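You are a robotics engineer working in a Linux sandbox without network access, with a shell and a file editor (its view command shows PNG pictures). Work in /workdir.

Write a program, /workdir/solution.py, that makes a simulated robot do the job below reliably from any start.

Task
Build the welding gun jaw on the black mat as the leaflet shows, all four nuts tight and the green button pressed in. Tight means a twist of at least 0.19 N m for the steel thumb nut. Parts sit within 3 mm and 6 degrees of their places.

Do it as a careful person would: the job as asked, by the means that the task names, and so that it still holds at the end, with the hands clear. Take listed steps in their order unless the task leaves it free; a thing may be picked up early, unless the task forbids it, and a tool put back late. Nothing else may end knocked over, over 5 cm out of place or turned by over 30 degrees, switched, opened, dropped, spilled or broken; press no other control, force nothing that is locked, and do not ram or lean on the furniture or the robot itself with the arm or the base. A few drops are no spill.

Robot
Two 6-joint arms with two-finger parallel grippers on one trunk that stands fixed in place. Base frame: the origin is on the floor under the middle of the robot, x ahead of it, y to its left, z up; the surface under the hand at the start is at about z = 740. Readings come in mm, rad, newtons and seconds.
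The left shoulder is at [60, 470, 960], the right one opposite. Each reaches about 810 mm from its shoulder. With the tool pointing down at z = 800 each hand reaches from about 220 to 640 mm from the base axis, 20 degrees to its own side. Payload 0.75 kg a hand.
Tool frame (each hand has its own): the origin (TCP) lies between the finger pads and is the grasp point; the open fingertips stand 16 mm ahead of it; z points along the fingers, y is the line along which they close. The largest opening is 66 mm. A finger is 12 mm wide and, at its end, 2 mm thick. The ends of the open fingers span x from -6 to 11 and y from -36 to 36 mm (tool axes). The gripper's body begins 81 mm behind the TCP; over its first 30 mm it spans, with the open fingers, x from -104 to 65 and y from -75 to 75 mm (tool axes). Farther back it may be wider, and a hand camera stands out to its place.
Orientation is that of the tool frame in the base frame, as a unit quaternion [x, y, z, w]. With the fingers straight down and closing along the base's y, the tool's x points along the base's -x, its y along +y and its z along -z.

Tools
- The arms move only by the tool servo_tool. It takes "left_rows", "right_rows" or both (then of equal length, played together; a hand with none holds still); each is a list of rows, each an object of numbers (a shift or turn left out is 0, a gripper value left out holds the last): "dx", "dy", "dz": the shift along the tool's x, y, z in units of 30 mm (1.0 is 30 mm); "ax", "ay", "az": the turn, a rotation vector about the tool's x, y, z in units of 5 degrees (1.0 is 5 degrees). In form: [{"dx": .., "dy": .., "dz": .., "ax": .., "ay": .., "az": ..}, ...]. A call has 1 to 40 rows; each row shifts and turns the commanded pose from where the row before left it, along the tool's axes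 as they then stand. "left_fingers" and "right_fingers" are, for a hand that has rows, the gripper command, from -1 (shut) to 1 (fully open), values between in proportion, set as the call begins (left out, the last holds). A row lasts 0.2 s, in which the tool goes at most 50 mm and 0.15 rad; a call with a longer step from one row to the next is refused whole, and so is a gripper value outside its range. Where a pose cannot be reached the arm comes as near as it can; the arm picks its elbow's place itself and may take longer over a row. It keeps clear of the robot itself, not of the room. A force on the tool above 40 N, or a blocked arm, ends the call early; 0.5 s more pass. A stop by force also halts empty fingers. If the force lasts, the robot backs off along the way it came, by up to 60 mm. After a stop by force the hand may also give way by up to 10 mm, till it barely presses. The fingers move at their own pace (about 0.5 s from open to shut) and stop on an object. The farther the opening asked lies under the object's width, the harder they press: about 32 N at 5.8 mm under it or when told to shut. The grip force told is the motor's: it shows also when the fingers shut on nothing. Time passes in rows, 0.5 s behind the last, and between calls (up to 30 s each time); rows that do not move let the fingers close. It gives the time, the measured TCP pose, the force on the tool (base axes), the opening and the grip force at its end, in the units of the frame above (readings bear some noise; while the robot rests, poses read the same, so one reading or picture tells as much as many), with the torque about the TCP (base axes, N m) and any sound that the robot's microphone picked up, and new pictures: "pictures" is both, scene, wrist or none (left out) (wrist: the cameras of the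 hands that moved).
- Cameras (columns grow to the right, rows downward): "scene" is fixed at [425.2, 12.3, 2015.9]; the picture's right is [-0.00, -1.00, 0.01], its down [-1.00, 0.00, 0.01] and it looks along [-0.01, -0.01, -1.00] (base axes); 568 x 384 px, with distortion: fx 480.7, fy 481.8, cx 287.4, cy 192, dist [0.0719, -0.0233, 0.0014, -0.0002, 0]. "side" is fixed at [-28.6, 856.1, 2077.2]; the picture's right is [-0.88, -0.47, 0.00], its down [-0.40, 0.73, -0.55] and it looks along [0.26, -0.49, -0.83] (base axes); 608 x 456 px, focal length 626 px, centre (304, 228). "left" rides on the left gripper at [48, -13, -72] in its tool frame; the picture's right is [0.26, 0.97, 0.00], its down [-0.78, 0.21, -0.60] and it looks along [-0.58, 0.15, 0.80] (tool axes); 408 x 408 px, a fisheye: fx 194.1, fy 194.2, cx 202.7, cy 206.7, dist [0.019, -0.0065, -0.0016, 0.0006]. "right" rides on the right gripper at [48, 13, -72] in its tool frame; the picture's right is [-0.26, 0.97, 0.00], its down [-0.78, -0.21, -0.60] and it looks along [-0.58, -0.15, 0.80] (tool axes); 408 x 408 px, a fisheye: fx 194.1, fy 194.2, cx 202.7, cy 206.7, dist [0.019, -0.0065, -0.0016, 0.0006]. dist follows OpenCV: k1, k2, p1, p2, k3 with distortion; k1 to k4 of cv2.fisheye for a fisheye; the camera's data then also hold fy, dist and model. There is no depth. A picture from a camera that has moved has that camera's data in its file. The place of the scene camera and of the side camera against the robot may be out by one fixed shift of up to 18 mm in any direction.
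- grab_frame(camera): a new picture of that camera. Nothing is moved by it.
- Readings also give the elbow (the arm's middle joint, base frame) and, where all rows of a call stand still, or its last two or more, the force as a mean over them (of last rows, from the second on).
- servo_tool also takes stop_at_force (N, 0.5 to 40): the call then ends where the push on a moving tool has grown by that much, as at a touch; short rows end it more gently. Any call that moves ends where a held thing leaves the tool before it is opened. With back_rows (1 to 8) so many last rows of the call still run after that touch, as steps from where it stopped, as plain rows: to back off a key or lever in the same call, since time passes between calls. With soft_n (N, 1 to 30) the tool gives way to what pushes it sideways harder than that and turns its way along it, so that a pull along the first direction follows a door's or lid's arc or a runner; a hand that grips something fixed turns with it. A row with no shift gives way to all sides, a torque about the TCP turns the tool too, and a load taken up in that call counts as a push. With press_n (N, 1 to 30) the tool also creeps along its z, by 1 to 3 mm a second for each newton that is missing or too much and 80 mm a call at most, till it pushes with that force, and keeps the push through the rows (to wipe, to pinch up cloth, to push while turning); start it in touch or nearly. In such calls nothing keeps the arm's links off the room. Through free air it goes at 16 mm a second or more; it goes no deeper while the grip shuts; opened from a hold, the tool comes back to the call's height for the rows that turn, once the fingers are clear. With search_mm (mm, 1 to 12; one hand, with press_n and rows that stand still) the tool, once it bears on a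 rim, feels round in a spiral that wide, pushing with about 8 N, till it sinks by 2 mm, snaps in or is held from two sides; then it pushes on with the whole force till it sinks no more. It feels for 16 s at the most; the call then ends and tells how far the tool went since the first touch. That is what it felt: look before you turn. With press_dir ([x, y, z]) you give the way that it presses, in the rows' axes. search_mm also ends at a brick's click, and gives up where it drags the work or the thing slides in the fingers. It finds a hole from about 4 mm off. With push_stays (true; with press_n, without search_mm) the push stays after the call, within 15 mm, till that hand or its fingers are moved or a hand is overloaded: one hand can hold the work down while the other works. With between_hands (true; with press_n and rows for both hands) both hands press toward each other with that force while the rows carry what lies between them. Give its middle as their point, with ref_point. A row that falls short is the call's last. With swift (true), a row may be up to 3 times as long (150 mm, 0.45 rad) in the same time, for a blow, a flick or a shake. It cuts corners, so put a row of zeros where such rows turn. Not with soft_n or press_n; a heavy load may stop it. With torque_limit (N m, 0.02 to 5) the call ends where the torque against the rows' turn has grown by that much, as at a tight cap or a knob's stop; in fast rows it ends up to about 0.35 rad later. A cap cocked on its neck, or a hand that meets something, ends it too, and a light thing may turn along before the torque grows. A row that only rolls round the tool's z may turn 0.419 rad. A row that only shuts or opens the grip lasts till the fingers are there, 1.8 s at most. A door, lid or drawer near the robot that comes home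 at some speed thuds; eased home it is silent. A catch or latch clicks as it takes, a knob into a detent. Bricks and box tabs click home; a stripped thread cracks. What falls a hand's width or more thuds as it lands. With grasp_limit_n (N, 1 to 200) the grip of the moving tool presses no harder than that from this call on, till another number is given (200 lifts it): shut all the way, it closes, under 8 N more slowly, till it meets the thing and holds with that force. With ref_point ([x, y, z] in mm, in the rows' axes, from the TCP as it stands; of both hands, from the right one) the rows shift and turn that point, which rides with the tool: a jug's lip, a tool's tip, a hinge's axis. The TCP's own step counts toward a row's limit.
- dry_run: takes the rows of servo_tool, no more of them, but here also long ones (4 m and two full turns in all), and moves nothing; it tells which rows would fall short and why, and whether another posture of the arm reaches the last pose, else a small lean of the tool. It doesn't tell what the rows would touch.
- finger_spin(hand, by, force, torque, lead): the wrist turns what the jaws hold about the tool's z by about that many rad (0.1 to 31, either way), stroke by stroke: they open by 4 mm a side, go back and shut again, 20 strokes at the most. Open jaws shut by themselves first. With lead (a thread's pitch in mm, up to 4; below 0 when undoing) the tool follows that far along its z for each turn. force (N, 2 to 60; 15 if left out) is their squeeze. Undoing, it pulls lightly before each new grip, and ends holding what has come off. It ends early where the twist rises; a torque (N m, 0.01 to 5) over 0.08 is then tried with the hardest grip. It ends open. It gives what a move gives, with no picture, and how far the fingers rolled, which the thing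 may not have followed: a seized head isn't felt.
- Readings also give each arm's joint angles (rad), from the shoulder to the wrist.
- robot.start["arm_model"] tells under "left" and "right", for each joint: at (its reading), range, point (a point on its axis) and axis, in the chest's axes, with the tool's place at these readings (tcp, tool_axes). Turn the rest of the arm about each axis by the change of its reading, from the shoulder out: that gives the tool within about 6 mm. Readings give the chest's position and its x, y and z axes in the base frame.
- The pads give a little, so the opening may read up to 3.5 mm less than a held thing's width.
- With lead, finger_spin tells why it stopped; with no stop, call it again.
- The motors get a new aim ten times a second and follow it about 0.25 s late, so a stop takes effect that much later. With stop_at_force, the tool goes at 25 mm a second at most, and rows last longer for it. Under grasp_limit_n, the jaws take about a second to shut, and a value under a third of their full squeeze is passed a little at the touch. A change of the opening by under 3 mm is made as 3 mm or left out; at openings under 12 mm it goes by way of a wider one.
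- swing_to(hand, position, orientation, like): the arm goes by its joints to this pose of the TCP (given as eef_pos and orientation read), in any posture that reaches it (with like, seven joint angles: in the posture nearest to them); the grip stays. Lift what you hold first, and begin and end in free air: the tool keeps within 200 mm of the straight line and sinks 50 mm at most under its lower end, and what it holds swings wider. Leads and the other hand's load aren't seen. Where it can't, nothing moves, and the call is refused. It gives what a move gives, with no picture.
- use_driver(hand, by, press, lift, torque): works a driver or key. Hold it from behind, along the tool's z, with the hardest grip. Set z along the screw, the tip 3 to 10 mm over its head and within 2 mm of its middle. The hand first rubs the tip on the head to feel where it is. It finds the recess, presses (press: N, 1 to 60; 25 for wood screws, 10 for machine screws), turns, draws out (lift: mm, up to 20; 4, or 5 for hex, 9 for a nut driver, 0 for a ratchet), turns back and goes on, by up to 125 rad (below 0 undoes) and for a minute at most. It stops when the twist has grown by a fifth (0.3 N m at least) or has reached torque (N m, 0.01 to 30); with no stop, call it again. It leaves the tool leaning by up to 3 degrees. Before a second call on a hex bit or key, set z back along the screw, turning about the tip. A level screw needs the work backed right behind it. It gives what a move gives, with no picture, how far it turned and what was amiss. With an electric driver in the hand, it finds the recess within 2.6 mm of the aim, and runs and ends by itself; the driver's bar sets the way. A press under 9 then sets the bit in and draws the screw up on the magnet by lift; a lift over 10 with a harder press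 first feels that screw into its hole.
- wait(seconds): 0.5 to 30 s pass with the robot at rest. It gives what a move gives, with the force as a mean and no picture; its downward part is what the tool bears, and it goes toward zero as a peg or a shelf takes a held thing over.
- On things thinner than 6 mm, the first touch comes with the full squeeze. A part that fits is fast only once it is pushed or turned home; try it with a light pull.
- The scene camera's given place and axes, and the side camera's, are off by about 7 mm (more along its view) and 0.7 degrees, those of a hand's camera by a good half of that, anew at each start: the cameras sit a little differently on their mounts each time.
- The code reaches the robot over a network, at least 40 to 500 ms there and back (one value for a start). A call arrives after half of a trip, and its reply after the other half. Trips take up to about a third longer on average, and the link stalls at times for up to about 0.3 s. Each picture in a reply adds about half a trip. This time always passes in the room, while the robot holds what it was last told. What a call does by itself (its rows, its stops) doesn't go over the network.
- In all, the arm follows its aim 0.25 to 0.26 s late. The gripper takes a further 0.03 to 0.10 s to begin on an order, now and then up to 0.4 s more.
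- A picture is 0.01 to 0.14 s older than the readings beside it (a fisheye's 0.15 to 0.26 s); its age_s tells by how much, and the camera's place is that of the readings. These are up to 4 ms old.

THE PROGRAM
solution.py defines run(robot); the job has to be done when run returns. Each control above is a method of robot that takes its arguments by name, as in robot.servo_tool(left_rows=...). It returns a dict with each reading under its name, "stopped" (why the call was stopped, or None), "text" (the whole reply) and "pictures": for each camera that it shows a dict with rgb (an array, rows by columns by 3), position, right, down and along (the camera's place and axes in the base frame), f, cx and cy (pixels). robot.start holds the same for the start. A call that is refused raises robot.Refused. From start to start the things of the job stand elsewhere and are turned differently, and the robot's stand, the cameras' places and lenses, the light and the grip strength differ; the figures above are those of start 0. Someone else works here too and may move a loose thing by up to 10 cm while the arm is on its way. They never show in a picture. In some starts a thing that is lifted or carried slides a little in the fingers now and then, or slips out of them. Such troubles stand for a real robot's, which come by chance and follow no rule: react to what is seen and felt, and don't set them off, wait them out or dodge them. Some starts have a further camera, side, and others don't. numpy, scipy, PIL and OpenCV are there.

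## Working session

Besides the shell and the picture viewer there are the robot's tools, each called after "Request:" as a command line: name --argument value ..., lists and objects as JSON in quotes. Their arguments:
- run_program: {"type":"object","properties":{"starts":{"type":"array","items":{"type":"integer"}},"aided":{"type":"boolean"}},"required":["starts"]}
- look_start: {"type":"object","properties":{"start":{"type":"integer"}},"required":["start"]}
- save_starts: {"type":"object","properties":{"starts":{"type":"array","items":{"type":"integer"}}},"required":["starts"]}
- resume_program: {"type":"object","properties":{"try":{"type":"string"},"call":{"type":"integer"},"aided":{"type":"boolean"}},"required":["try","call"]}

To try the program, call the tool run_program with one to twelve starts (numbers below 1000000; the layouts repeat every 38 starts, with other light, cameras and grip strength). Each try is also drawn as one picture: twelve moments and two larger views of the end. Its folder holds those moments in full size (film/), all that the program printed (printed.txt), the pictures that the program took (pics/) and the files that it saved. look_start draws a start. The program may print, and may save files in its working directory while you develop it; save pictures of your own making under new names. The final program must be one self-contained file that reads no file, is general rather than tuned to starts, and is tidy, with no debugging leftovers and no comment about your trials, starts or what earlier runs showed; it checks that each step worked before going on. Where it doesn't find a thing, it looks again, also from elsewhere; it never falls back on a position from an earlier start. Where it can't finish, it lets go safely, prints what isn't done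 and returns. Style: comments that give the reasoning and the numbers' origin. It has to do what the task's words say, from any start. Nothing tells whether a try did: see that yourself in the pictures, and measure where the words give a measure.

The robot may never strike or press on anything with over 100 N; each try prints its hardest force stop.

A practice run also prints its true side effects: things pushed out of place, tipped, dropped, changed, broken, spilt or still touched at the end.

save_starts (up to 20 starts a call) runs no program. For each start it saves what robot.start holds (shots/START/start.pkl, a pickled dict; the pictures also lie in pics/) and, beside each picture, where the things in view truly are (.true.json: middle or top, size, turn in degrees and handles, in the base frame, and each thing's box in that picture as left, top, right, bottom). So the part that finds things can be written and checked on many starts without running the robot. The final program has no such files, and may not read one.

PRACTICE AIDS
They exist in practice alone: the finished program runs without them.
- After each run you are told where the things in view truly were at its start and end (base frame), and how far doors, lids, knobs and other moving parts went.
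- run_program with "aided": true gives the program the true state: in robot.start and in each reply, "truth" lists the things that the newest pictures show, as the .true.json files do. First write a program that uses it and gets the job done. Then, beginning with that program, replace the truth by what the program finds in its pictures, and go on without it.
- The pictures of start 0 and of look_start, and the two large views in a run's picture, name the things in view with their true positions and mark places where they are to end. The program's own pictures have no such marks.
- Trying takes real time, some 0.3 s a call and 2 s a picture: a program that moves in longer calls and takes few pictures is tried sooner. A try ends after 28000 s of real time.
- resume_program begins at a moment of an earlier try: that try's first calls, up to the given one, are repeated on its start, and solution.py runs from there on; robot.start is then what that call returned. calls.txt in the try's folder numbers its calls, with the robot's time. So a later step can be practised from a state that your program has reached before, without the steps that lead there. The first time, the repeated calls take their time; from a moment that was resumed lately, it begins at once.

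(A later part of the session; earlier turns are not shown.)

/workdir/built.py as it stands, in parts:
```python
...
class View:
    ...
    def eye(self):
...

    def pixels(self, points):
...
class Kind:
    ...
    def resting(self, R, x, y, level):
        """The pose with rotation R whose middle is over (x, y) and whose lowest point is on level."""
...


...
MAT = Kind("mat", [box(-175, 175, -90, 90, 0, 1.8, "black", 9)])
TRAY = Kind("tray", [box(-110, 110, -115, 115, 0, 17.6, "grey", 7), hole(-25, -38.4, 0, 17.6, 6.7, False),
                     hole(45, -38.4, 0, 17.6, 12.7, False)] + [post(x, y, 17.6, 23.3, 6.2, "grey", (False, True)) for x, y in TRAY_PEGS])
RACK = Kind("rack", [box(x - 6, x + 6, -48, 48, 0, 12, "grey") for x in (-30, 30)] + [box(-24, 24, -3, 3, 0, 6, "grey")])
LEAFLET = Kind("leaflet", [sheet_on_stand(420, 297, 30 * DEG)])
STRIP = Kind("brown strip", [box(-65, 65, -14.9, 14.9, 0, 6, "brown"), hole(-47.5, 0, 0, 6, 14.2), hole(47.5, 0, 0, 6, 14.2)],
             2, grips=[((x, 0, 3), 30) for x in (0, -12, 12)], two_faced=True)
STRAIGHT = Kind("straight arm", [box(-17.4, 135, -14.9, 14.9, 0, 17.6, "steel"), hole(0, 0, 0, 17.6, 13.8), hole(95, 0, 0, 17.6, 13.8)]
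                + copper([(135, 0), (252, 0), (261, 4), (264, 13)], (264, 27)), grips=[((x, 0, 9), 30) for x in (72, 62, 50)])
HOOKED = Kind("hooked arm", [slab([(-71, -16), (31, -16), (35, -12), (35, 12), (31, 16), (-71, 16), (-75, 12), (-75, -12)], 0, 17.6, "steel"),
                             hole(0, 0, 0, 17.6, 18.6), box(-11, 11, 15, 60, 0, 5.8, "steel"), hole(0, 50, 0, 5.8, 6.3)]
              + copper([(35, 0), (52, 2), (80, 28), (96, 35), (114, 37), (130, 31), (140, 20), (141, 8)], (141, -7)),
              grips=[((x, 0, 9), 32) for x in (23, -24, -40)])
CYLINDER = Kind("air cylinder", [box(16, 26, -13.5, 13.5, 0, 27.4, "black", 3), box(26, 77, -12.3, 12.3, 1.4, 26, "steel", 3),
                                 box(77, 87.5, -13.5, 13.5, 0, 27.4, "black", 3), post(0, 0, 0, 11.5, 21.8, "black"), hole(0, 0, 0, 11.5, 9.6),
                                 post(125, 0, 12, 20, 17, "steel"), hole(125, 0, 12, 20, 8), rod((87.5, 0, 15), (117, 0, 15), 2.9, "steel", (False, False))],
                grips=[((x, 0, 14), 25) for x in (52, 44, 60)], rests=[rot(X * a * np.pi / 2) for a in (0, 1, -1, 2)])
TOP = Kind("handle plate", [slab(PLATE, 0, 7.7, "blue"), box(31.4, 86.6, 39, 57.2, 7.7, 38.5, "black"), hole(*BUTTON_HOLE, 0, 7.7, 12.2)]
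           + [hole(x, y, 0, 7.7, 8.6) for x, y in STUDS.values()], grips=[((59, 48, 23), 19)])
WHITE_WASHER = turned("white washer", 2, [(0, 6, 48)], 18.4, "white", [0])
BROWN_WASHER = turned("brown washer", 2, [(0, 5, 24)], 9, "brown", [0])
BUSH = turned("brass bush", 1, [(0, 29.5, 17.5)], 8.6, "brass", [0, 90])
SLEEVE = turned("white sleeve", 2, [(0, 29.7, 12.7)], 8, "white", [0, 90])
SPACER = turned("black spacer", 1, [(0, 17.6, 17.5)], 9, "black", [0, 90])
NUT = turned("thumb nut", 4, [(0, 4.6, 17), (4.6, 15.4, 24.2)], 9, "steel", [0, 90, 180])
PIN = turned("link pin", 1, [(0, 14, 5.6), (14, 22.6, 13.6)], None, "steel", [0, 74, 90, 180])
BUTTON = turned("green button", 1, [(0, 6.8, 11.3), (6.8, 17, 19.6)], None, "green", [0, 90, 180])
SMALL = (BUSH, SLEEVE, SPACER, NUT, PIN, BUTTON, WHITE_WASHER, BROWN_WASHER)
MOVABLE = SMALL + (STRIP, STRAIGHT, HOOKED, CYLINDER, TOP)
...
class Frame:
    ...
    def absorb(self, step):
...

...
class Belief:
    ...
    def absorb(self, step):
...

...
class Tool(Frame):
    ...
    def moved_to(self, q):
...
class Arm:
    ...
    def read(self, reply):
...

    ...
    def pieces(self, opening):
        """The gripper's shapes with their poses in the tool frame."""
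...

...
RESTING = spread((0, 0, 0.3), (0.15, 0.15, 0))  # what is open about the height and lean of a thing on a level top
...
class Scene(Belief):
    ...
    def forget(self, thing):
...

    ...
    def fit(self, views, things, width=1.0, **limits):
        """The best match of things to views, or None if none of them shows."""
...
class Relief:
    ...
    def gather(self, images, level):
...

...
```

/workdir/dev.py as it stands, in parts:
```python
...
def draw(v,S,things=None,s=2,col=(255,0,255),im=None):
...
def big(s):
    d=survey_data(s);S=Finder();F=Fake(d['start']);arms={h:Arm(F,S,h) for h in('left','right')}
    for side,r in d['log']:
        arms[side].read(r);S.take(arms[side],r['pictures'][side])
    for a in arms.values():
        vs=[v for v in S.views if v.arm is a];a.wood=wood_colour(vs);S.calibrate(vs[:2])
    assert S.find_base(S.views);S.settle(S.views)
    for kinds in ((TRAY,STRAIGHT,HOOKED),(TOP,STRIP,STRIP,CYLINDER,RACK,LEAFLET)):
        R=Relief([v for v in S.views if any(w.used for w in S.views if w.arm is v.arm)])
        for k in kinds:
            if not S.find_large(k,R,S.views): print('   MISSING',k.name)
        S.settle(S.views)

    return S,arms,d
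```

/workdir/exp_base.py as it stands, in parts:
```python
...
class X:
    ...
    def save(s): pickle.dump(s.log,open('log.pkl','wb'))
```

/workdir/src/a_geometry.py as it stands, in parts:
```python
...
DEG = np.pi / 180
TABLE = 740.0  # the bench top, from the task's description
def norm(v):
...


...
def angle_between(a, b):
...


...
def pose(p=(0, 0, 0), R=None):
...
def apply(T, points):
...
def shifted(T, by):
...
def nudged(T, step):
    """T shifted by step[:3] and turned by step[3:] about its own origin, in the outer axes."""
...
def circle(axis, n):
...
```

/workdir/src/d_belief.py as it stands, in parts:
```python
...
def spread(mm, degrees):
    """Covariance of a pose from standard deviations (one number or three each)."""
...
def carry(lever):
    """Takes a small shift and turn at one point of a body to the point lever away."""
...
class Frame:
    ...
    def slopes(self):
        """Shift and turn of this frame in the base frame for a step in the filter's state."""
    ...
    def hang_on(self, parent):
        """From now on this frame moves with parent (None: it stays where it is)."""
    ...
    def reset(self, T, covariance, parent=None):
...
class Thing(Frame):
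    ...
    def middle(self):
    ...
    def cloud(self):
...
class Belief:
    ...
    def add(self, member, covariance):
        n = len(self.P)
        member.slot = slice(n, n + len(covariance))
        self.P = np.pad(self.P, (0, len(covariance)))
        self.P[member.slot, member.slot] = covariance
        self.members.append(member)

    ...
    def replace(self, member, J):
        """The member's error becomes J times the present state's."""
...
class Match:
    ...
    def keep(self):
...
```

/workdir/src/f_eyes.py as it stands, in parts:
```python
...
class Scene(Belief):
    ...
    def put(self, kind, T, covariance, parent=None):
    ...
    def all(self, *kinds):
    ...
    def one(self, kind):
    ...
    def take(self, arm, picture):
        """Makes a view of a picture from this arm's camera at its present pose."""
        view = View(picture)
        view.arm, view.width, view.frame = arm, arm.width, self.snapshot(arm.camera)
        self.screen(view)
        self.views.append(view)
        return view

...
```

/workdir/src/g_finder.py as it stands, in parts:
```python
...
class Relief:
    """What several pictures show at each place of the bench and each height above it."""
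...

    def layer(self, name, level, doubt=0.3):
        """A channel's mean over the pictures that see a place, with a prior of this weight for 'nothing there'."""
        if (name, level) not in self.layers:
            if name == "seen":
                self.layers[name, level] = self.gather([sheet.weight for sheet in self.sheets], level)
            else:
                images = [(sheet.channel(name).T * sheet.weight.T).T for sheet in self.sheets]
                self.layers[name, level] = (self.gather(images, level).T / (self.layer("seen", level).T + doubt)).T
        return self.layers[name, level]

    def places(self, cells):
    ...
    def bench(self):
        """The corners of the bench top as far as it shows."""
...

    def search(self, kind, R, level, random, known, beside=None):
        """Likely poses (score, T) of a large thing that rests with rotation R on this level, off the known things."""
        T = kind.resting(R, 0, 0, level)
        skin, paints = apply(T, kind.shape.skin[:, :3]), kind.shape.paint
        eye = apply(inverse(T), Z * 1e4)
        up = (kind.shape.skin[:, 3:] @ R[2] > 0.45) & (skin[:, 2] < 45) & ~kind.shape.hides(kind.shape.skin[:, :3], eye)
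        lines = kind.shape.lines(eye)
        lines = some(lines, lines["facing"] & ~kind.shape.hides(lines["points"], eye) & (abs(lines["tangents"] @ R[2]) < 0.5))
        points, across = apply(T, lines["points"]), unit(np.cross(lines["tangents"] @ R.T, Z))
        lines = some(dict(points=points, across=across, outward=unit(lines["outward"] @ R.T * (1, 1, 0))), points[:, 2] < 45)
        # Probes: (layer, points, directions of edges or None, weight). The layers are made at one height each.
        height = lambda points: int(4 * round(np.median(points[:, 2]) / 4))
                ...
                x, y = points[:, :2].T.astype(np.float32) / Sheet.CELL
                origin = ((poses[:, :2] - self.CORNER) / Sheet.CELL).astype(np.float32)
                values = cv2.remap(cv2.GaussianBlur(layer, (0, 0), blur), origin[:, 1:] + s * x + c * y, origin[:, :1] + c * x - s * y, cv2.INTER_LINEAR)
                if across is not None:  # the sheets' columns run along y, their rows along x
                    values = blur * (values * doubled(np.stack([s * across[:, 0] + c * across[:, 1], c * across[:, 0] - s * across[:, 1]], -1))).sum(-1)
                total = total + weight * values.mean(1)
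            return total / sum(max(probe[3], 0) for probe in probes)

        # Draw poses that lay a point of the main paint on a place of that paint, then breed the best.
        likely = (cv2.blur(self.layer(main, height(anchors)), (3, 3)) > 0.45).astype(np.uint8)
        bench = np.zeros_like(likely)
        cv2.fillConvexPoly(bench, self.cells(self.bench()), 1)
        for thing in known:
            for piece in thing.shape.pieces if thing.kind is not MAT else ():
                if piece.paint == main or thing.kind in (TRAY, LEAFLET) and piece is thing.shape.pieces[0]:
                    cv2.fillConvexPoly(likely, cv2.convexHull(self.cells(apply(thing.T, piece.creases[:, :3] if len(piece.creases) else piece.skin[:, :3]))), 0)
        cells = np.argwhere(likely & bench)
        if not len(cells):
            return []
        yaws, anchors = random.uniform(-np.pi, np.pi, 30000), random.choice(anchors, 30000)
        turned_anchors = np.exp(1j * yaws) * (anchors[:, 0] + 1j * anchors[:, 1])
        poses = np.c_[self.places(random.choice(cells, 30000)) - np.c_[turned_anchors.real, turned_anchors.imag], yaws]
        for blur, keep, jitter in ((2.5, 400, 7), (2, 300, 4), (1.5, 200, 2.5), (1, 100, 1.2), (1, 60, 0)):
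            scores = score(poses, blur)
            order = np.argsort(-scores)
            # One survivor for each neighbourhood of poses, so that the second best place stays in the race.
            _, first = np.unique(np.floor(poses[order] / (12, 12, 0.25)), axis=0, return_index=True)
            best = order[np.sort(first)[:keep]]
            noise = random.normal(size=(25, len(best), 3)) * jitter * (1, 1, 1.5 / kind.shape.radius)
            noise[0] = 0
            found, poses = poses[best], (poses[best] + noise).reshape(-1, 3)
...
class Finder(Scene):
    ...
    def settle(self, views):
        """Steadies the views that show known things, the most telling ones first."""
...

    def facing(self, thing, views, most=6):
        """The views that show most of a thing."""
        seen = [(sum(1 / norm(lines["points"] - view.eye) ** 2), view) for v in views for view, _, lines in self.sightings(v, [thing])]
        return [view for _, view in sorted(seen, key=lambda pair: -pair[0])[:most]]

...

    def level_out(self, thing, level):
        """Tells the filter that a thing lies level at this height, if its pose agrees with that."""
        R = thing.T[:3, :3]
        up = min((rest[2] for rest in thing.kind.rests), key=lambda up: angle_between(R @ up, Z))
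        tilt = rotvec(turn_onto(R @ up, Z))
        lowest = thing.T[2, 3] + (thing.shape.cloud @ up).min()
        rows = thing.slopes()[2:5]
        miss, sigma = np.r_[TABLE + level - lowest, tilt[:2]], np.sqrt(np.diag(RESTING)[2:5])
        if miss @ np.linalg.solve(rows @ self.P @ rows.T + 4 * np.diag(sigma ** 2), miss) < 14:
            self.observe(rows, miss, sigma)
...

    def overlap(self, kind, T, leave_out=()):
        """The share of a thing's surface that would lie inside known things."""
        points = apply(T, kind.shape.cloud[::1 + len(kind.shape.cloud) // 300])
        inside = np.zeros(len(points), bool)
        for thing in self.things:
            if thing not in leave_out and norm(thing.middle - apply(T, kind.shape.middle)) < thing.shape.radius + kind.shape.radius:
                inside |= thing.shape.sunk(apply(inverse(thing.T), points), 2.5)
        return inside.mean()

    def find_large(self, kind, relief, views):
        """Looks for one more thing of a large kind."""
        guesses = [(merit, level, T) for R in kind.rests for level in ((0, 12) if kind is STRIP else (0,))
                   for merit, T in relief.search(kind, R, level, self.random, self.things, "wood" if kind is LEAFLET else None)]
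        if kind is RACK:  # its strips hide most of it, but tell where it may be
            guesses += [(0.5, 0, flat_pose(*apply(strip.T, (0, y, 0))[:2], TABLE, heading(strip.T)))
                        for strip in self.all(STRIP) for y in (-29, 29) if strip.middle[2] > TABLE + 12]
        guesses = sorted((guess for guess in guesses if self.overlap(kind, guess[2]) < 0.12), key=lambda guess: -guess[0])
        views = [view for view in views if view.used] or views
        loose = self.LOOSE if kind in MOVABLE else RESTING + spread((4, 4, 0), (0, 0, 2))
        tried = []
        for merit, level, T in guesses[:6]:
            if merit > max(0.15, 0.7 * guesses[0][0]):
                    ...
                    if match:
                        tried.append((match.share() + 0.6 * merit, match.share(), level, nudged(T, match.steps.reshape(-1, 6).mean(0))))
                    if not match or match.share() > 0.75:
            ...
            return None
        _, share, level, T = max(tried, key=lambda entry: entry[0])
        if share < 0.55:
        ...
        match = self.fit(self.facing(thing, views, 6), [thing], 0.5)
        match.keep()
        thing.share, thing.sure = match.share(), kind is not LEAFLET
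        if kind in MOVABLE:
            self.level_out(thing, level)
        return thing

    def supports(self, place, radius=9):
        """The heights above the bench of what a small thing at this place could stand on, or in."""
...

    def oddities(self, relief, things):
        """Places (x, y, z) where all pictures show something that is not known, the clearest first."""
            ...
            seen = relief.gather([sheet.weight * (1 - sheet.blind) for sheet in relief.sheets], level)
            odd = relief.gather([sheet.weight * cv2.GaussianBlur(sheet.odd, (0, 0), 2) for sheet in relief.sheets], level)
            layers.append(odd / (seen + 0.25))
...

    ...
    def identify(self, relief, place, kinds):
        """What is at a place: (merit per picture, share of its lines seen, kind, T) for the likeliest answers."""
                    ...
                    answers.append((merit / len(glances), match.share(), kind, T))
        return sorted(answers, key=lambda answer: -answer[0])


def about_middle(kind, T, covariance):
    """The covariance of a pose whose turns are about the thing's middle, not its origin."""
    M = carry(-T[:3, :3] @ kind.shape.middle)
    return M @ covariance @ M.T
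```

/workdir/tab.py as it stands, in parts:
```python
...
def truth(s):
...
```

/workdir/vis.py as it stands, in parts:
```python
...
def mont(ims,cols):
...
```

View /workdir/v/a.png

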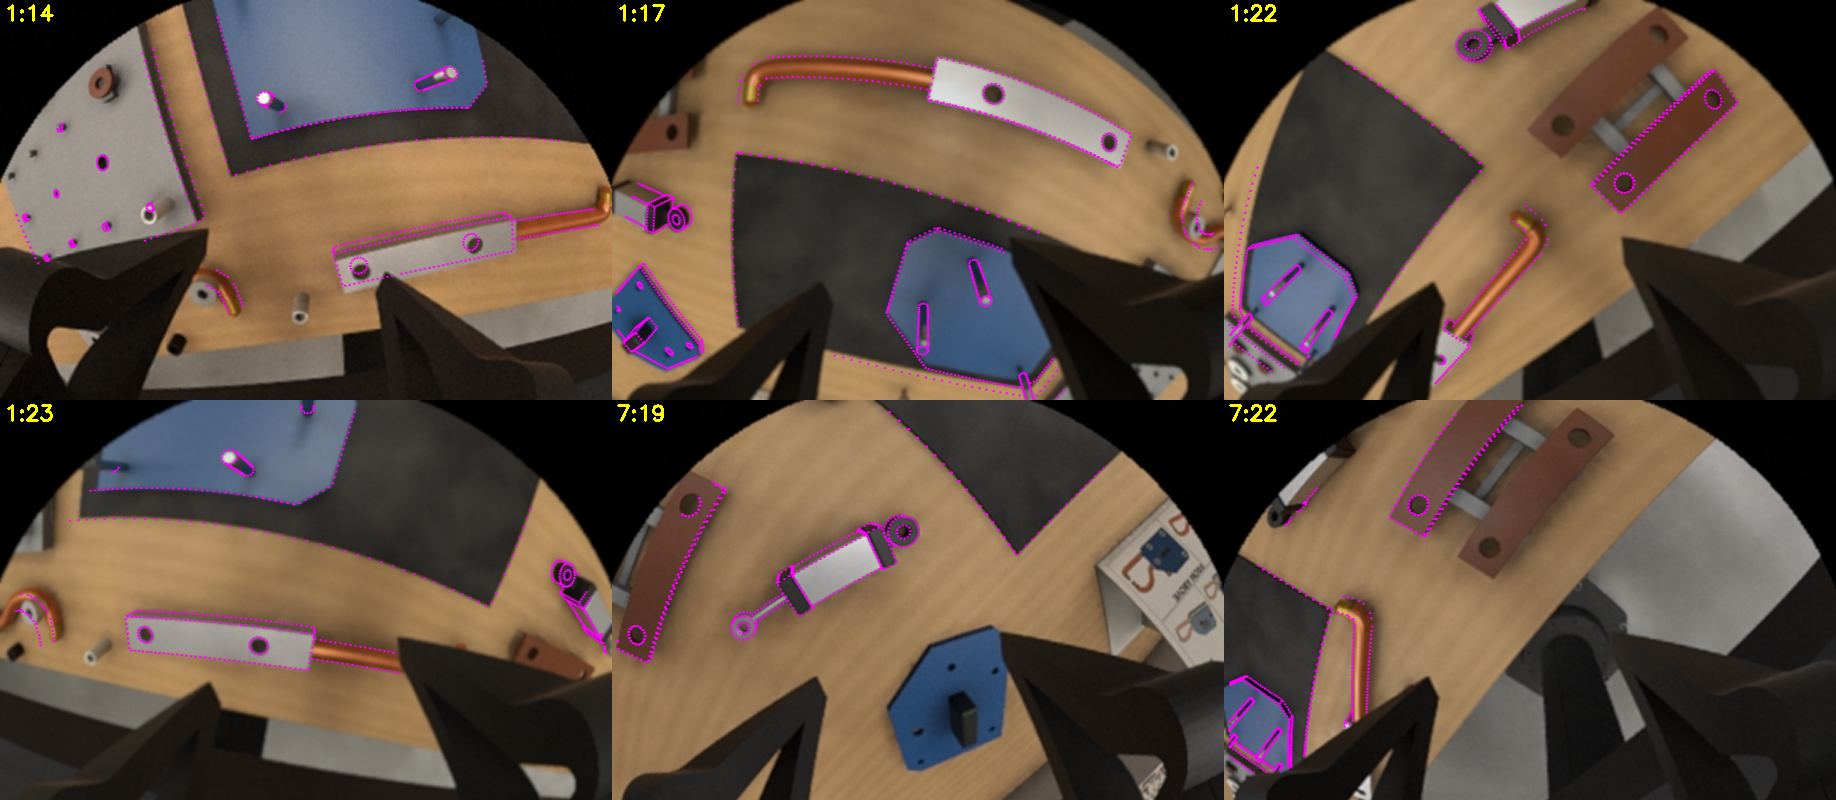

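```bash
cd /workdir; python3 - <<'E'
p='/workdir/src/g_finder.py';s=open(p).read()
s=s.replace('''        points = apply(T, kind.shape.cloud[::1 + len(kind.shape.cloud) // 300])
''','''        skin = kind.shape.skin[::1 + len(kind.shape.skin) // 300]
        points = apply(T, skin[:, :3] - 1.5 * skin[:, 3:])
''').replace('points), 2.5)','points), 1)').replace('''"""The share of a thing's surface that''','''"""The share of a thing that''')
s=s.replace('doubt=0.3','doubt=0.1')
s=s.replace('''def search(self, kind, R, level, random, known, beside=None):''','''def search(self, kind, R, level, random, known, beside=None, near=None):''')
s=s.replace('''        cells = np.argwhere(likely & bench)
''','''        cells = np.argwhere(likely & bench)
        if near is not None:
            cells = cells[norm(self.places(cells) - near[:2]) < 120]
''')
s=s.replace('''        guesses = [(merit, level, T) for R in kind.rests for level in ((0, 12) if kind is STRIP else (0,))
                   for merit, T in relief.search(kind, R, level, self.random, self.things, "wood" if kind is LEAFLET else None)]
''','''        hints = dict(beside="wood", near=self.one(MAT).middle + (170, 20, 0)) if kind is LEAFLET else {}
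        guesses = [(merit, level, T) for R in kind.rests for level in ((0, 12) if kind is STRIP else (0,))
                   for merit, T in relief.search(kind, R, level, self.random, self.things, **hints)]
        if kind is LEAFLET:  # it stands behind the mat and faces the robot
            guesses = [guess for guess in guesses if guess[2][0, 1] > 0.9 and norm(guess[2][:2, 3] - hints["near"][:2]) < 120]
''')
s=s.replace('''    def facing(self''','''    def start_over(self):
        """Fits all pictures anew to all that has been found, since early fits to few lines can have gone astray."""
        self.P[:] = 0
        for member in self.members:
            self.P[member.slot, member.slot] = member.prior
        for arm in {view.arm for view in self.views}:
            present, arm.tool.rest, arm.tool.known = arm.q, np.zeros(6), None
            self.P[arm.tool.errors.slot] *= 0.2
            for view in self.views:
                if view.arm is arm:
                    arm.tool.moved_to(view.q)
                    view.frame.reset(np.eye(4), np.zeros((6, 6)), arm.camera)
                    view.frame.hang_on(None)
                    view.used = set()
            arm.tool.moved_to(present)
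        self.settle(self.views)
        for thing in self.all(*MOVABLE):
            self.level_out(thing)

    def facing(self''')
s=s.replace('''    def level_out(self, thing, level):
        """Tells the filter that a thing lies level at this height, if its pose agrees with that."""''','''    def level_out(self, thing):
        """Tells the filter that a thing lies level on the bench, the mat, the rack or the tray, if its pose agrees."""''')
s=s.replace('''        rows = thing.slopes()[2:5]
        miss, sigma = np.r_[TABLE + level - lowest, tilt[:2]]''','''        level = min(self.supports(thing.middle, 3) if thing.kind in SMALL else (0, 12), key=lambda level: abs(TABLE + level - lowest))
        rows = (carry(R @ thing.shape.middle) @ thing.slopes())[2:5]
        miss, sigma = np.r_[TABLE + level - lowest, tilt[:2]]''')
s=s.replace("lowest = thing.T[2, 3] + (thing.shape.cloud @ up).min()","lowest = thing.middle[2] + ((thing.shape.cloud - thing.shape.middle) @ up).min()")
s=s.replace("self.level_out(thing, level)","self.level_out(thing)")
s=s.replace("tried.append((match.share() + 0.6 * merit, match.share(), level, nudged","tried.append((match.share() + 0.6 * merit, match.share(), nudged").replace("_, share, level, T = max(tried","_, share, T = max(tried")
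s=s.replace("guesses = [(merit, level, T) for R","guesses = [(merit, T) for R").replace("(0.5, 0, flat_pose","(0.5, flat_pose").replace("guess[2][0, 1] > 0.9 and norm(guess[2]","guess[1][0, 1] > 0.9 and norm(guess[1]").replace("self.overlap(kind, guess[2])","self.overlap(kind, guess[1])").replace("for merit, level, T in guesses[:6]","for merit, T in guesses[:6]")
s=s.replace('''        return sorted(answers, key=lambda answer: -answer[0])
''','''        return sorted(answers, key=lambda answer: -answer[0])

    def lacking(self, kinds):
        return [kind for kind in kinds for _ in range(kind.count - len(self.all(kind)))]

    def find_small(self, relief):
        """Adds the small parts that are lacking and show in a relief; gives the odd places that are left."""
        odd = self.oddities(relief, self.things)
        answers = [(*answer, k) for k, (_, place) in enumerate(odd) for answer in self.identify(relief, place, set(self.lacking(SMALL)))]
        self.answers, explained = answers, set()
        for merit, share, kind, T, k in sorted(answers, key=lambda answer: -answer[0]):
            taken = any(norm(thing.middle - apply(T, kind.shape.middle)) < 11 for thing in self.all(*SMALL))
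            if merit > 4 and share > 0.3 and self.lacking([kind]) and k not in explained and not taken and self.overlap(kind, T) < 0.3:
                thing = self.put(kind, T, about_middle(kind, T, spread(1, (1.5, 1.5, 0) if abs(T[2, 2]) > 0.99 else 5)))
                thing.merit, thing.share, thing.sure = merit, share, False
                explained.add(k)
        return [entry for entry in odd if all(norm((thing.middle - entry[1])[:2]) > thing.shape.radius + 4 for thing in self.all(*SMALL))]
''')
open(p,'w').write(s)
p='/workdir/src/d_belief.py';s=open(p).read()
s=s.replace("        member.slot = slice(n, n + len(covariance))","        member.slot, member.prior = slice(n, n + len(covariance)), covariance")
open(p,'w').write(s)
p='/workdir/src/f_eyes.py';s=open(p).read()
s=s.replace("view.arm, view.width, view.frame = arm, arm.width,","view.arm, view.q, view.width, view.frame = arm, arm.q, arm.width,")
s=s.replace('''                match.keep()
            for finger''','''                match.keep()
                arm.camera.prior = self.P[arm.camera.slot, arm.camera.slot].copy()
            for finger''')
open(p,'w').write(s)
E
sed -i 's/^        S.settle(S.views)/        S.start_over()/' dev.py
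cat > t20.py <<'E'
from dev import *
import tab
OFF={STRIP:('brown insulating strip',(0,0,3)),STRAIGHT:('straight copper arm',(127.5,7.5,9)),HOOKED:('hooked copper arm',(37.5,22,9)),CYLINDER:('small air cylinder',(61,0,14)),TOP:('blue handle plate',(61.5,51,20))}
NAME={WHITE_WASHER:'white thrust washer',BROWN_WASHER:'brown insulating washer',BUSH:'brass pivot bush',SLEEVE:'white insulating sleeve',SPACER:'black spacer',PIN:'steel link pin',BUTTON:'green trigger button'}
for s in map(int,sys.argv[1:]):
    t=time.time();S,arms,d=big(s);T=tab.truth(s);out=[];t1=time.time()
    left=S.find_small(Relief(S.views))
    for th in S.things:
        tilt=angle_between(th.T[:3,2],Z)/DEG
        if th.kind in OFF:
            n,o=OFF[th.kind];p=apply(th.T,o);tr=min((x for x in T if x['name']==n),key=lambda x:norm(x['centre']-p))
            if th.share<.78 or norm(p-tr['centre'])>8 or tilt>1.5: out.append(f"{th.kind.name[:5]} {th.share:.2f} e{norm(p-tr['centre']):.0f} t{tilt:.0f}")
        if th.kind in NAME:
            e=min([norm(x['centre']-th.middle) for x in T if x['name']==NAME[th.kind]]+[999])
            if e>9 or th.merit<15 or tilt>8: out.append(f"{'WRONG ' if e>9 else ''}{th.kind.name.split()[1]} m{th.merit:.0f} {th.share:.2f} e{e:.0f} t{tilt:.0f}")
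        if th.kind is NUT: out.append(f"N m{th.merit:.0f} z{th.middle[2]-740:.0f} t{tilt:.0f}")
    l=S.one(LEAFLET) or S.one(TRAY);r=S.one(RACK)
    print(s,f'{t1-t:.0f}+{time.time()-t1:.0f}s leaf {l.share:.2f}',(l.T[:2,3]-S.one(MAT).middle[:2]).round(),'rack',r and round(float(r.share),2),'LACK',[k.name for k in S.lacking(SMALL)],'odd',[round(float(o[0]),2) for o in left[:4]],len(left),'\n    ',' | '.join(out),flush=True)
    ims=[]
    for th in S.all(*SMALL):
        if th.kind in(WHITE_WASHER,BROWN_WASHER): continue
        for v in (S.facing(th,S.views,2)*2)[:2]:
            c=v.pixels(th.middle);im=draw(v,S,[th],s=3);ims.append(cv2.getRectSubPix(im,(90,90),tuple(map(float,c*3+1))))
    vis.save(f's{s}',vis.mont(ims,20))
E
(python3 t20.py 0 1 2 3 4 5 > /tmp/a.txt 2>&1 &  python3 t20.py 6 7 8 9 10 11 > /tmp/b.txt 2>&1; wait); cat /tmp/a.txt /tmp/b.txt | cut -c1-260
```

```text
   MISSING leaflet
0 16+11s leaf 0.83 [  2. 318.] rack 0.79 LACK ['white washer', 'white washer', 'brown washer'] odd [4.15, 4.12, 3.9, 3.6] 29 
     N m85 z8 t179 | bush m70 0.85 e1 t91 | N m38 z8 t0 | N m31 z26 t177 | N m29 z7 t0 | WRONG sleeve m23 0.48 e106 t101 | WRONG sleeve m11 0.56 e451 t91
1 16+9s leaf 0.93 [199.   4.] rack 0.67 LACK ['white sleeve', 'white sleeve', 'black spacer', 'thumb nut', 'link pin', 'white washer', 'white washer', 'brown washer'] odd [1.98, 1.9, 1.72, 1.65] 34 
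     strai 0.88 e6 t3 | handl 0.89 e11 t0 | brown 0.81 e8 t0 | brown 0.80 e8 t0 | air c 0.82 e8 t0 | N m89 z8 t1 | N m65 z7 t0 | N m42 z23 t2
   MISSING rack
2 15+9s leaf 0.90 [153.  14.] rack None LACK ['white washer', 'white washer'] odd [1.58, 1.57, 1.54, 1.47] 28 
     N m80 z8 t1 | N m77 z8 t0 | N m42 z3 t3 | sleeve m36 0.91 e1 t89 | N m36 z13 t179 | WRONG pin m22 0.72 e541 t0
3 14+7s leaf 0.94 [186.  26.] rack 0.63 LACK ['white sleeve', 'white sleeve', 'thumb nut', 'thumb nut', 'link pin', 'white washer', 'white washer'] odd [2.47, 2.34, 1.88, 1.82] 33 
     N m60 z8 t179 | N m12 z11 t81
4 14+8s leaf 0.97 [162.  21.] rack 0.71 LACK ['white sleeve', 'black spacer', 'white washer', 'white washer'] odd [3.78, 3.64, 3.62, 3.31] 30 
     strai 0.93 e3 t5 | N m81 z8 t179 | N m30 z8 t0 | N m22 z9 t2 | N m5 z11 t98
5 14+8s leaf 0.97 [215. 143.] rack 0.76 LACK ['white sleeve', 'white sleeve', 'black spacer', 'white washer', 'white washer'] odd [2.24, 1.92, 1.77, 1.74] 31 
     hooke 0.70 e3 t0 | brown 0.89 e5 t3 | brown 0.89 e5 t3 | air c 0.86 e5 t90 | N m89 z8 t1 | N m66 z8 t1 | N m65 z8 t0 | bush m64 0.89 e3 t92 | N m18 z10 t1
6 16+7s leaf 0.90 [138.  -1.] rack 0.71 LACK ['brass bush', 'white sleeve', 'thumb nut', 'thumb nut', 'thumb nut', 'link pin', 'green button', 'white washer', 'white washer', 'brown washer', 'brown washer'] odd [3.65, 3.39, 3.09, 3.01] 37 
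     WRONG spacer m35 0.58 e323 t79 | N m12 z11 t86
   MISSING leaflet
7 15+10s leaf 0.84 [  1. 318.] rack 0.72 LACK ['brass bush', 'white sleeve', 'white sleeve', 'thumb nut', 'white washer', 'brown washer'] odd [4.39, 3.95, 3.81, 3.64] 32 
     N m97 z8 t180 | N m75 z9 t0 | N m31 z7 t0 | pin m7 0.64 e2 t67
   MISSING rack
8 15+9s leaf 0.90 [135.  44.] rack None LACK ['white washer', 'white washer'] odd [2.53, 1.75, 1.59, 1.58] 28 
     strai 0.88 e1 t6 | N m77 z9 t1 | N m70 z9 t1 | N m52 z8 t0 | N m52 z8 t1 | WRONG sleeve m35 0.71 e419 t102 | WRONG pin m15 0.43 e724 t101
   MISSING leaflet
9 14+8s leaf 0.87 [  3. 318.] rack 0.72 LACK ['white washer'] odd [3.94, 3.92, 3.58, 3.52] 26 
     N m93 z8 t1 | WRONG washer m86 1.00 e13 t1 | N m80 z8 t2 | N m74 z9 t0 | WRONG button m48 0.99 e12 t1 | WRONG washer m42 0.91 e13 t1 | WRONG washer m39 0.97 e11 t2 | WRONG bush m39 0.94 e12 t1 | WRONG spacer m39 0.93 e12 t0 | N m35 z12 t89 | WRONG pin m32
10 15+10s leaf 0.96 [173. -12.] rack 0.77 LACK ['brass bush', 'thumb nut', 'thumb nut', 'link pin', 'green button', 'white washer', 'white washer', 'brown washer'] odd [1.69, 1.68, 1.66, 1.66] 34 
     N m79 z8 t0 | N m61 z8 t1 | WRONG spacer m34 0.33 e229 t93
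   MISSING leaflet
11 14+9s leaf 0.82 [  0. 318.] rack 0.7 LACK ['white washer'] odd [4.1, 4.05, 3.72, 3.67] 27 
     N m89 z8 t1 | N m79 z8 t0 | N m76 z9 t2 | N m49 z8 t1 | WRONG sleeve m12 0.55 e478 t84 | WRONG washer m12 0.37 e13 t2
```

```bash
cd /workdir; python3 - <<'E'
p='/workdir/src/g_finder.py';s=open(p).read()
s=s.replace("sheet.weight * cv2.GaussianBlur(sheet.odd, (0, 0), 2) for","sheet.weight * (1 - sheet.blind) * cv2.GaussianBlur(sheet.odd, (0, 0), 2) for")
s=s.replace('''            present, arm.tool.rest, arm.tool.known = arm.q, np.zeros(6), None
            self.P[arm.tool.errors.slot] *= 0.2
''','''            present = arm.q
            arm.tool.errors.values[:] = 0
            arm.tool.absorb(-arm.tool.rest)
''')
s=s.replace('''        for thing in self.all(*MOVABLE):
            self.level_out(thing)
''','')
a=s.index('        # Draw poses that lay');b=s.index('        for blur, keep, jitter')
s=s[:a]+'''        poses = self.draw(self.layer(main, height(anchors)), anchors, main, known, random) if near is None else (
            near + random.uniform(-1, 1, (4000, 3)) * (60, 60, 0.15))
        if not len(poses):
            return []
'''+s[b:]
s=s.replace('''    def search(self, kind, R''','''    def draw(self, layer, anchors, paint, known, random, count=30000):
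        """Poses (x, y, yaw) that lay one of anchors on a place of their paint that no known thing takes."""
        free = np.zeros(self.SIZE, np.uint8)
        cv2.fillConvexPoly(free, self.cells(self.bench()), 1)
        for thing in known:
            for piece in thing.shape.pieces[:1] if thing.kind in (TRAY, LEAFLET) else thing.shape.pieces:
                if thing.kind in (TRAY, LEAFLET) or piece.paint == paint != "black":
                    cv2.fillConvexPoly(free, cv2.convexHull(self.cells(apply(thing.T, piece.skin[:, :3]))), 0)
        cells = np.argwhere(free & (cv2.blur(layer, (3, 3)) > 0.45))
        if not len(cells):
            return np.zeros((0, 3))
        yaws = random.uniform(-np.pi, np.pi, count)
        arms = np.exp(1j * yaws) * (random.choice(anchors, count)[:, :2] @ (1, 1j))
        return np.c_[self.places(random.choice(cells, count)) - np.c_[arms.real, arms.imag], yaws]

    def search(self, kind, R''')
s=s.replace('''        T = kind.resting(R, 0, 0, level)
''','''        T = shifted(pose(R=R), -Z * ((kind.shape.cloud @ R[2]).min() - level))
''')
a=s.index('        hints = dict(');b=s.index('        if kind is RACK')
s=s[:a]+'''        # The leaflet stands about a hand behind the mat and faces the robot.
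        hints = dict(beside="wood", near=np.r_[self.one(MAT).middle[:2] + (175, 20), -np.pi / 2]) if kind is LEAFLET else {}
        guesses = [(merit, T) for R in kind.rests for level in ((0, 12) if kind is STRIP else (0,))
                   for merit, T in relief.search(kind, R, level, self.random, self.things, **hints)]
'''+s[b:]
a=s.index('        loose = self.LOOSE if');b=s.index('    def supports')
s=s[:a]+'''        level = RESTING + spread((20 if kind is LEAFLET else 3.5, 3.5, 0), (0, 0, 2))[np.ix_(*[[1, 0, 2, 3, 4, 5]] * 2)]
        tried = []
        for merit, T in guesses[:6]:
            if merit > max(0.1, 0.7 * guesses[0][0]):
                # First as lying level; only if that fits badly as leaning on something.
                for handicap, covariance in ((0, level), (0.06, self.LOOSE), (0.08, 9 * self.LOOSE))[:3 if kind in MOVABLE else 1]:
                    thing = self.put(kind, T, about_middle(kind, T, covariance))
                    match = self.fit(self.facing(thing, views, 4), [thing])
                    self.forget(thing)
                    if match:
                        found = nudged(T, match.steps.reshape(-1, 6).mean(0)) if handicap else T
                        tried.append((match.share() + 0.6 * merit - handicap, match.share(), found, self.LOOSE if handicap else level))
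                    if not match or match.share() > 0.75:
                        break
        if not tried or max(tried, key=lambda entry: entry[0])[1] < 0.5:
            return None
        _, _, T, covariance = max(tried, key=lambda entry: entry[0])
        thing = self.put(kind, T, about_middle(kind, T, covariance))
        match = self.fit(self.facing(thing, views, 6), [thing])
        match.keep()
        thing.share, thing.sure = match.share(), kind not in (LEAFLET, RACK)
        return thing

'''+s[b:]
s=s.replace("spread((20 if kind is LEAFLET else 3.5, 3.5, 0), (0, 0, 2))[np.ix_(*[[1, 0, 2, 3, 4, 5]] * 2)]","spread((3.5, 15 if kind is LEAFLET else 3.5, 0), (0, 0, 2))")
open(p,'w').write(s)
p='/workdir/dev.py';s=open(p).read()
s=s.replace("(TOP,STRIP,STRIP,CYLINDER,RACK,LEAFLET))","(TOP,STRIP,STRIP,CYLINDER),(RACK,LEAFLET))").replace("        S.start_over()","        if kinds[0] is TRAY: S.settle(S.views)\n        if kinds[0] is TOP: S.start_over()")
open(p,'w').write(s)
E
(python3 t20.py 0 1 2 3 4 5 > /tmp/a.txt 2>&1 &  python3 t20.py 6 7 8 9 10 11 > /tmp/b.txt 2>&1; wait); cat /tmp/a.txt /tmp/b.txt | cut -c1-260
```

```text
   MISSING leaflet
0 15+8s leaf 0.85 [ -0. 324.] rack 0.76 LACK ['white washer', 'white washer'] odd [0.74, 0.72, 0.69, 0.67] 27 
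     bush m68 0.83 e2 t90 | N m67 z9 t177 | N m36 z7 t0 | N m28 z30 t100 | N m22 z6 t1 | pin m14 0.84 e2 t1 | WRONG sleeve m9 0.46 e443 t90
1 15+12s leaf 0.93 [200.  72.] rack 0.66 LACK [] odd [0.93, 0.93, 0.92, 0.91] 22 
     hooke 0.77 e6 t0 | N m78 z8 t3 | N m62 z6 t1 | WRONG spacer m31 0.49 e193 t91 | N m28 z26 t1 | N m23 z22 t0
2 15+9s leaf 0.85 [154.  14.] rack 0.75 LACK [] odd [0.68, 0.67, 0.6, 0.55] 20 
     N m80 z8 t1 | N m76 z8 t0 | N m41 z3 t3 | sleeve m36 0.90 e1 t89 | N m36 z10 t0
3 15+11s leaf 0.90 [186.  36.] rack 0.66 LACK [] odd [0.68, 0.63, 0.59, 0.55] 26 
     strai 0.82 e14 t0 | WRONG washer m150 1.00 e9 t0 | N m99 z26 t1 | WRONG spacer m65 0.97 e9 t0 | N m60 z7 t179 | WRONG button m57 0.98 e10 t2 | N m19 z26 t1 | N m17 z24 t1 | pin m15 0.98 e7 t1
4 15+7s leaf 0.90 [164.  50.] rack 0.69 LACK ['thumb nut', 'white washer', 'white washer', 'brown washer'] odd [0.91, 0.91, 0.9, 0.87] 30 
     brown 0.91 e14 t0 | N m67 z8 t179 | WRONG spacer m26 0.37 e260 t89 | N m23 z12 t93 | N m7 z12 t136
   MISSING air cylinder
5 15+10s leaf 0.62 [195.  92.] rack 0.71 LACK ['white washer'] odd [0.93, 0.93, 0.92, 0.92] 25 
     strai 0.70 e4 t0 | brown 0.92 e4 t3 | N m87 z8 t1 | bush m70 0.90 e5 t88 | N m68 z9 t1 | N m65 z7 t0 | WRONG spacer m31 0.45 e106 t91 | N m27 z13 t96 | WRONG washer m18 0.66 e11 t1 | WRONG sleeve m16 0.65 e112 t84
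6 15+5s leaf 0.91 [173.  -0.] rack 0.71 LACK ['white washer', 'white washer'] odd [0.82, 0.82, 0.73, 0.7] 28 
     N m89 z8 t1 | N m83 z8 t0 | N m83 z8 t179 | N m81 z8 t0
   MISSING leaflet
7 15+8s leaf 0.84 [  1. 318.] rack 0.74 LACK ['white washer', 'white washer'] odd [0.7, 0.67, 0.64, 0.63] 27 
     N m98 z8 t180 | N m74 z9 t0 | N m61 z27 t1 | N m31 z7 t0 | WRONG sleeve m19 0.70 e445 t84 | pin m8 0.67 e2 t67
   MISSING rack
8 16+10s leaf 0.85 [136.  64.] rack None LACK ['white washer'] odd [0.92, 0.86, 0.85, 0.84] 26 
     N m82 z9 t1 | N m69 z8 t0 | N m52 z8 t0 | N m43 z23 t2 | WRONG sleeve m36 0.71 e418 t97 | WRONG pin m23 0.94 e9 t1 | WRONG washer m19 0.31 e559 t0
   MISSING leaflet
9 16+10s leaf 0.88 [-22. 318.] rack 0.7 LACK ['white washer', 'white washer', 'brown washer'] odd [0.94, 0.93, 0.91, 0.9] 29 
     handl 0.90 e8 t0 | brown 0.77 e5 t0 | N m94 z8 t1 | N m79 z8 t1 | N m73 z8 t1 | WRONG bush m38 0.83 e10 t1 | N m33 z12 t89 | WRONG button m31 0.70 e10 t1 | WRONG spacer m27 0.82 e10 t0 | WRONG sleeve m16 0.94 e11 t1 | WRONG washer m13 0.67 e17 t1 | WRONG 
10 15+10s leaf 0.88 [202. -14.] rack 0.76 LACK [] odd [0.53, 0.49, 0.45, 0.43] 22 
     N m79 z8 t0 | N m61 z7 t1 | N m60 z26 t2 | N m58 z26 t0
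11 15+9s leaf 0.57 [172. -68.] rack 0.72 LACK ['white washer'] odd [0.68, 0.68, 0.66, 0.66] 21 
     N m87 z8 t1 | N m78 z8 t1 | N m76 z8 t2 | N m34 z11 t1 | WRONG washer m24 0.70 e11 t1 | WRONG washer m8 0.40 e13 t0
```

```bash
cd /workdir; cat > t21.py <<'E'
from dev import *
import tab
ims=[]
for s in map(int,sys.argv[1:]):
    S,arms,d=big(s);R=Relief(S.views);odd=S.oddities(R,S.things)
    print([round(float(S.fit([v],[t for t in S.things if t.sure and not v.used.discard(t)],0.01).share()),2) if v.used else 0 for v in S.views])
    for lv in (16,):
        seen=R.gather([sh.weight*(1-sh.blind) for sh in R.sheets],lv);o=R.gather([sh.weight*(1-sh.blind)*sh.odd for sh in R.sheets],lv)/(seen+.25)
        rgb=R.gather([sh.rgb*sh.weight[...,None] for sh in R.sheets],lv)/(R.layer('seen',lv)[...,None]+1e-3)
        for im in (rgb,np.repeat(o[...,None]*255,3,2)):
            im=np.clip(im,0,255).astype(np.uint8).copy()
            for m,p in odd: cv2.circle(im,tuple(map(int,R.cells(p[None])[0])),9,(255,0,255),1)
            ims.append(cv2.resize(im[::-1,::-1][10:,20:650],None,fx=1.4,fy=1.4))
vis.save('a',vis.mont(ims,2))
E
python3 t21.py 4 9
```

```text
[0, 0.86, 0.89, 0.84, 0.81, 0.89, 0.88, 0.85, 0.77, 0, 0, 0.94, 0.83, 0.82, 0.82, 0.85, 0.87, 0.82, 0.88, 0.85, 0.85, 0.81, 0.88, 0.81]
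   MISSING leaflet
[0, 0.9, 0.86, 0.79, 0.76, 0.8, 0.81, 0.77, 0.81, 0, 0, 0.93, 0.79, 0.8, 0.79, 0.82, 0.7, 0.61, 0.75, 0.7, 0.85, 0.79, 0.73, 0.85]
```

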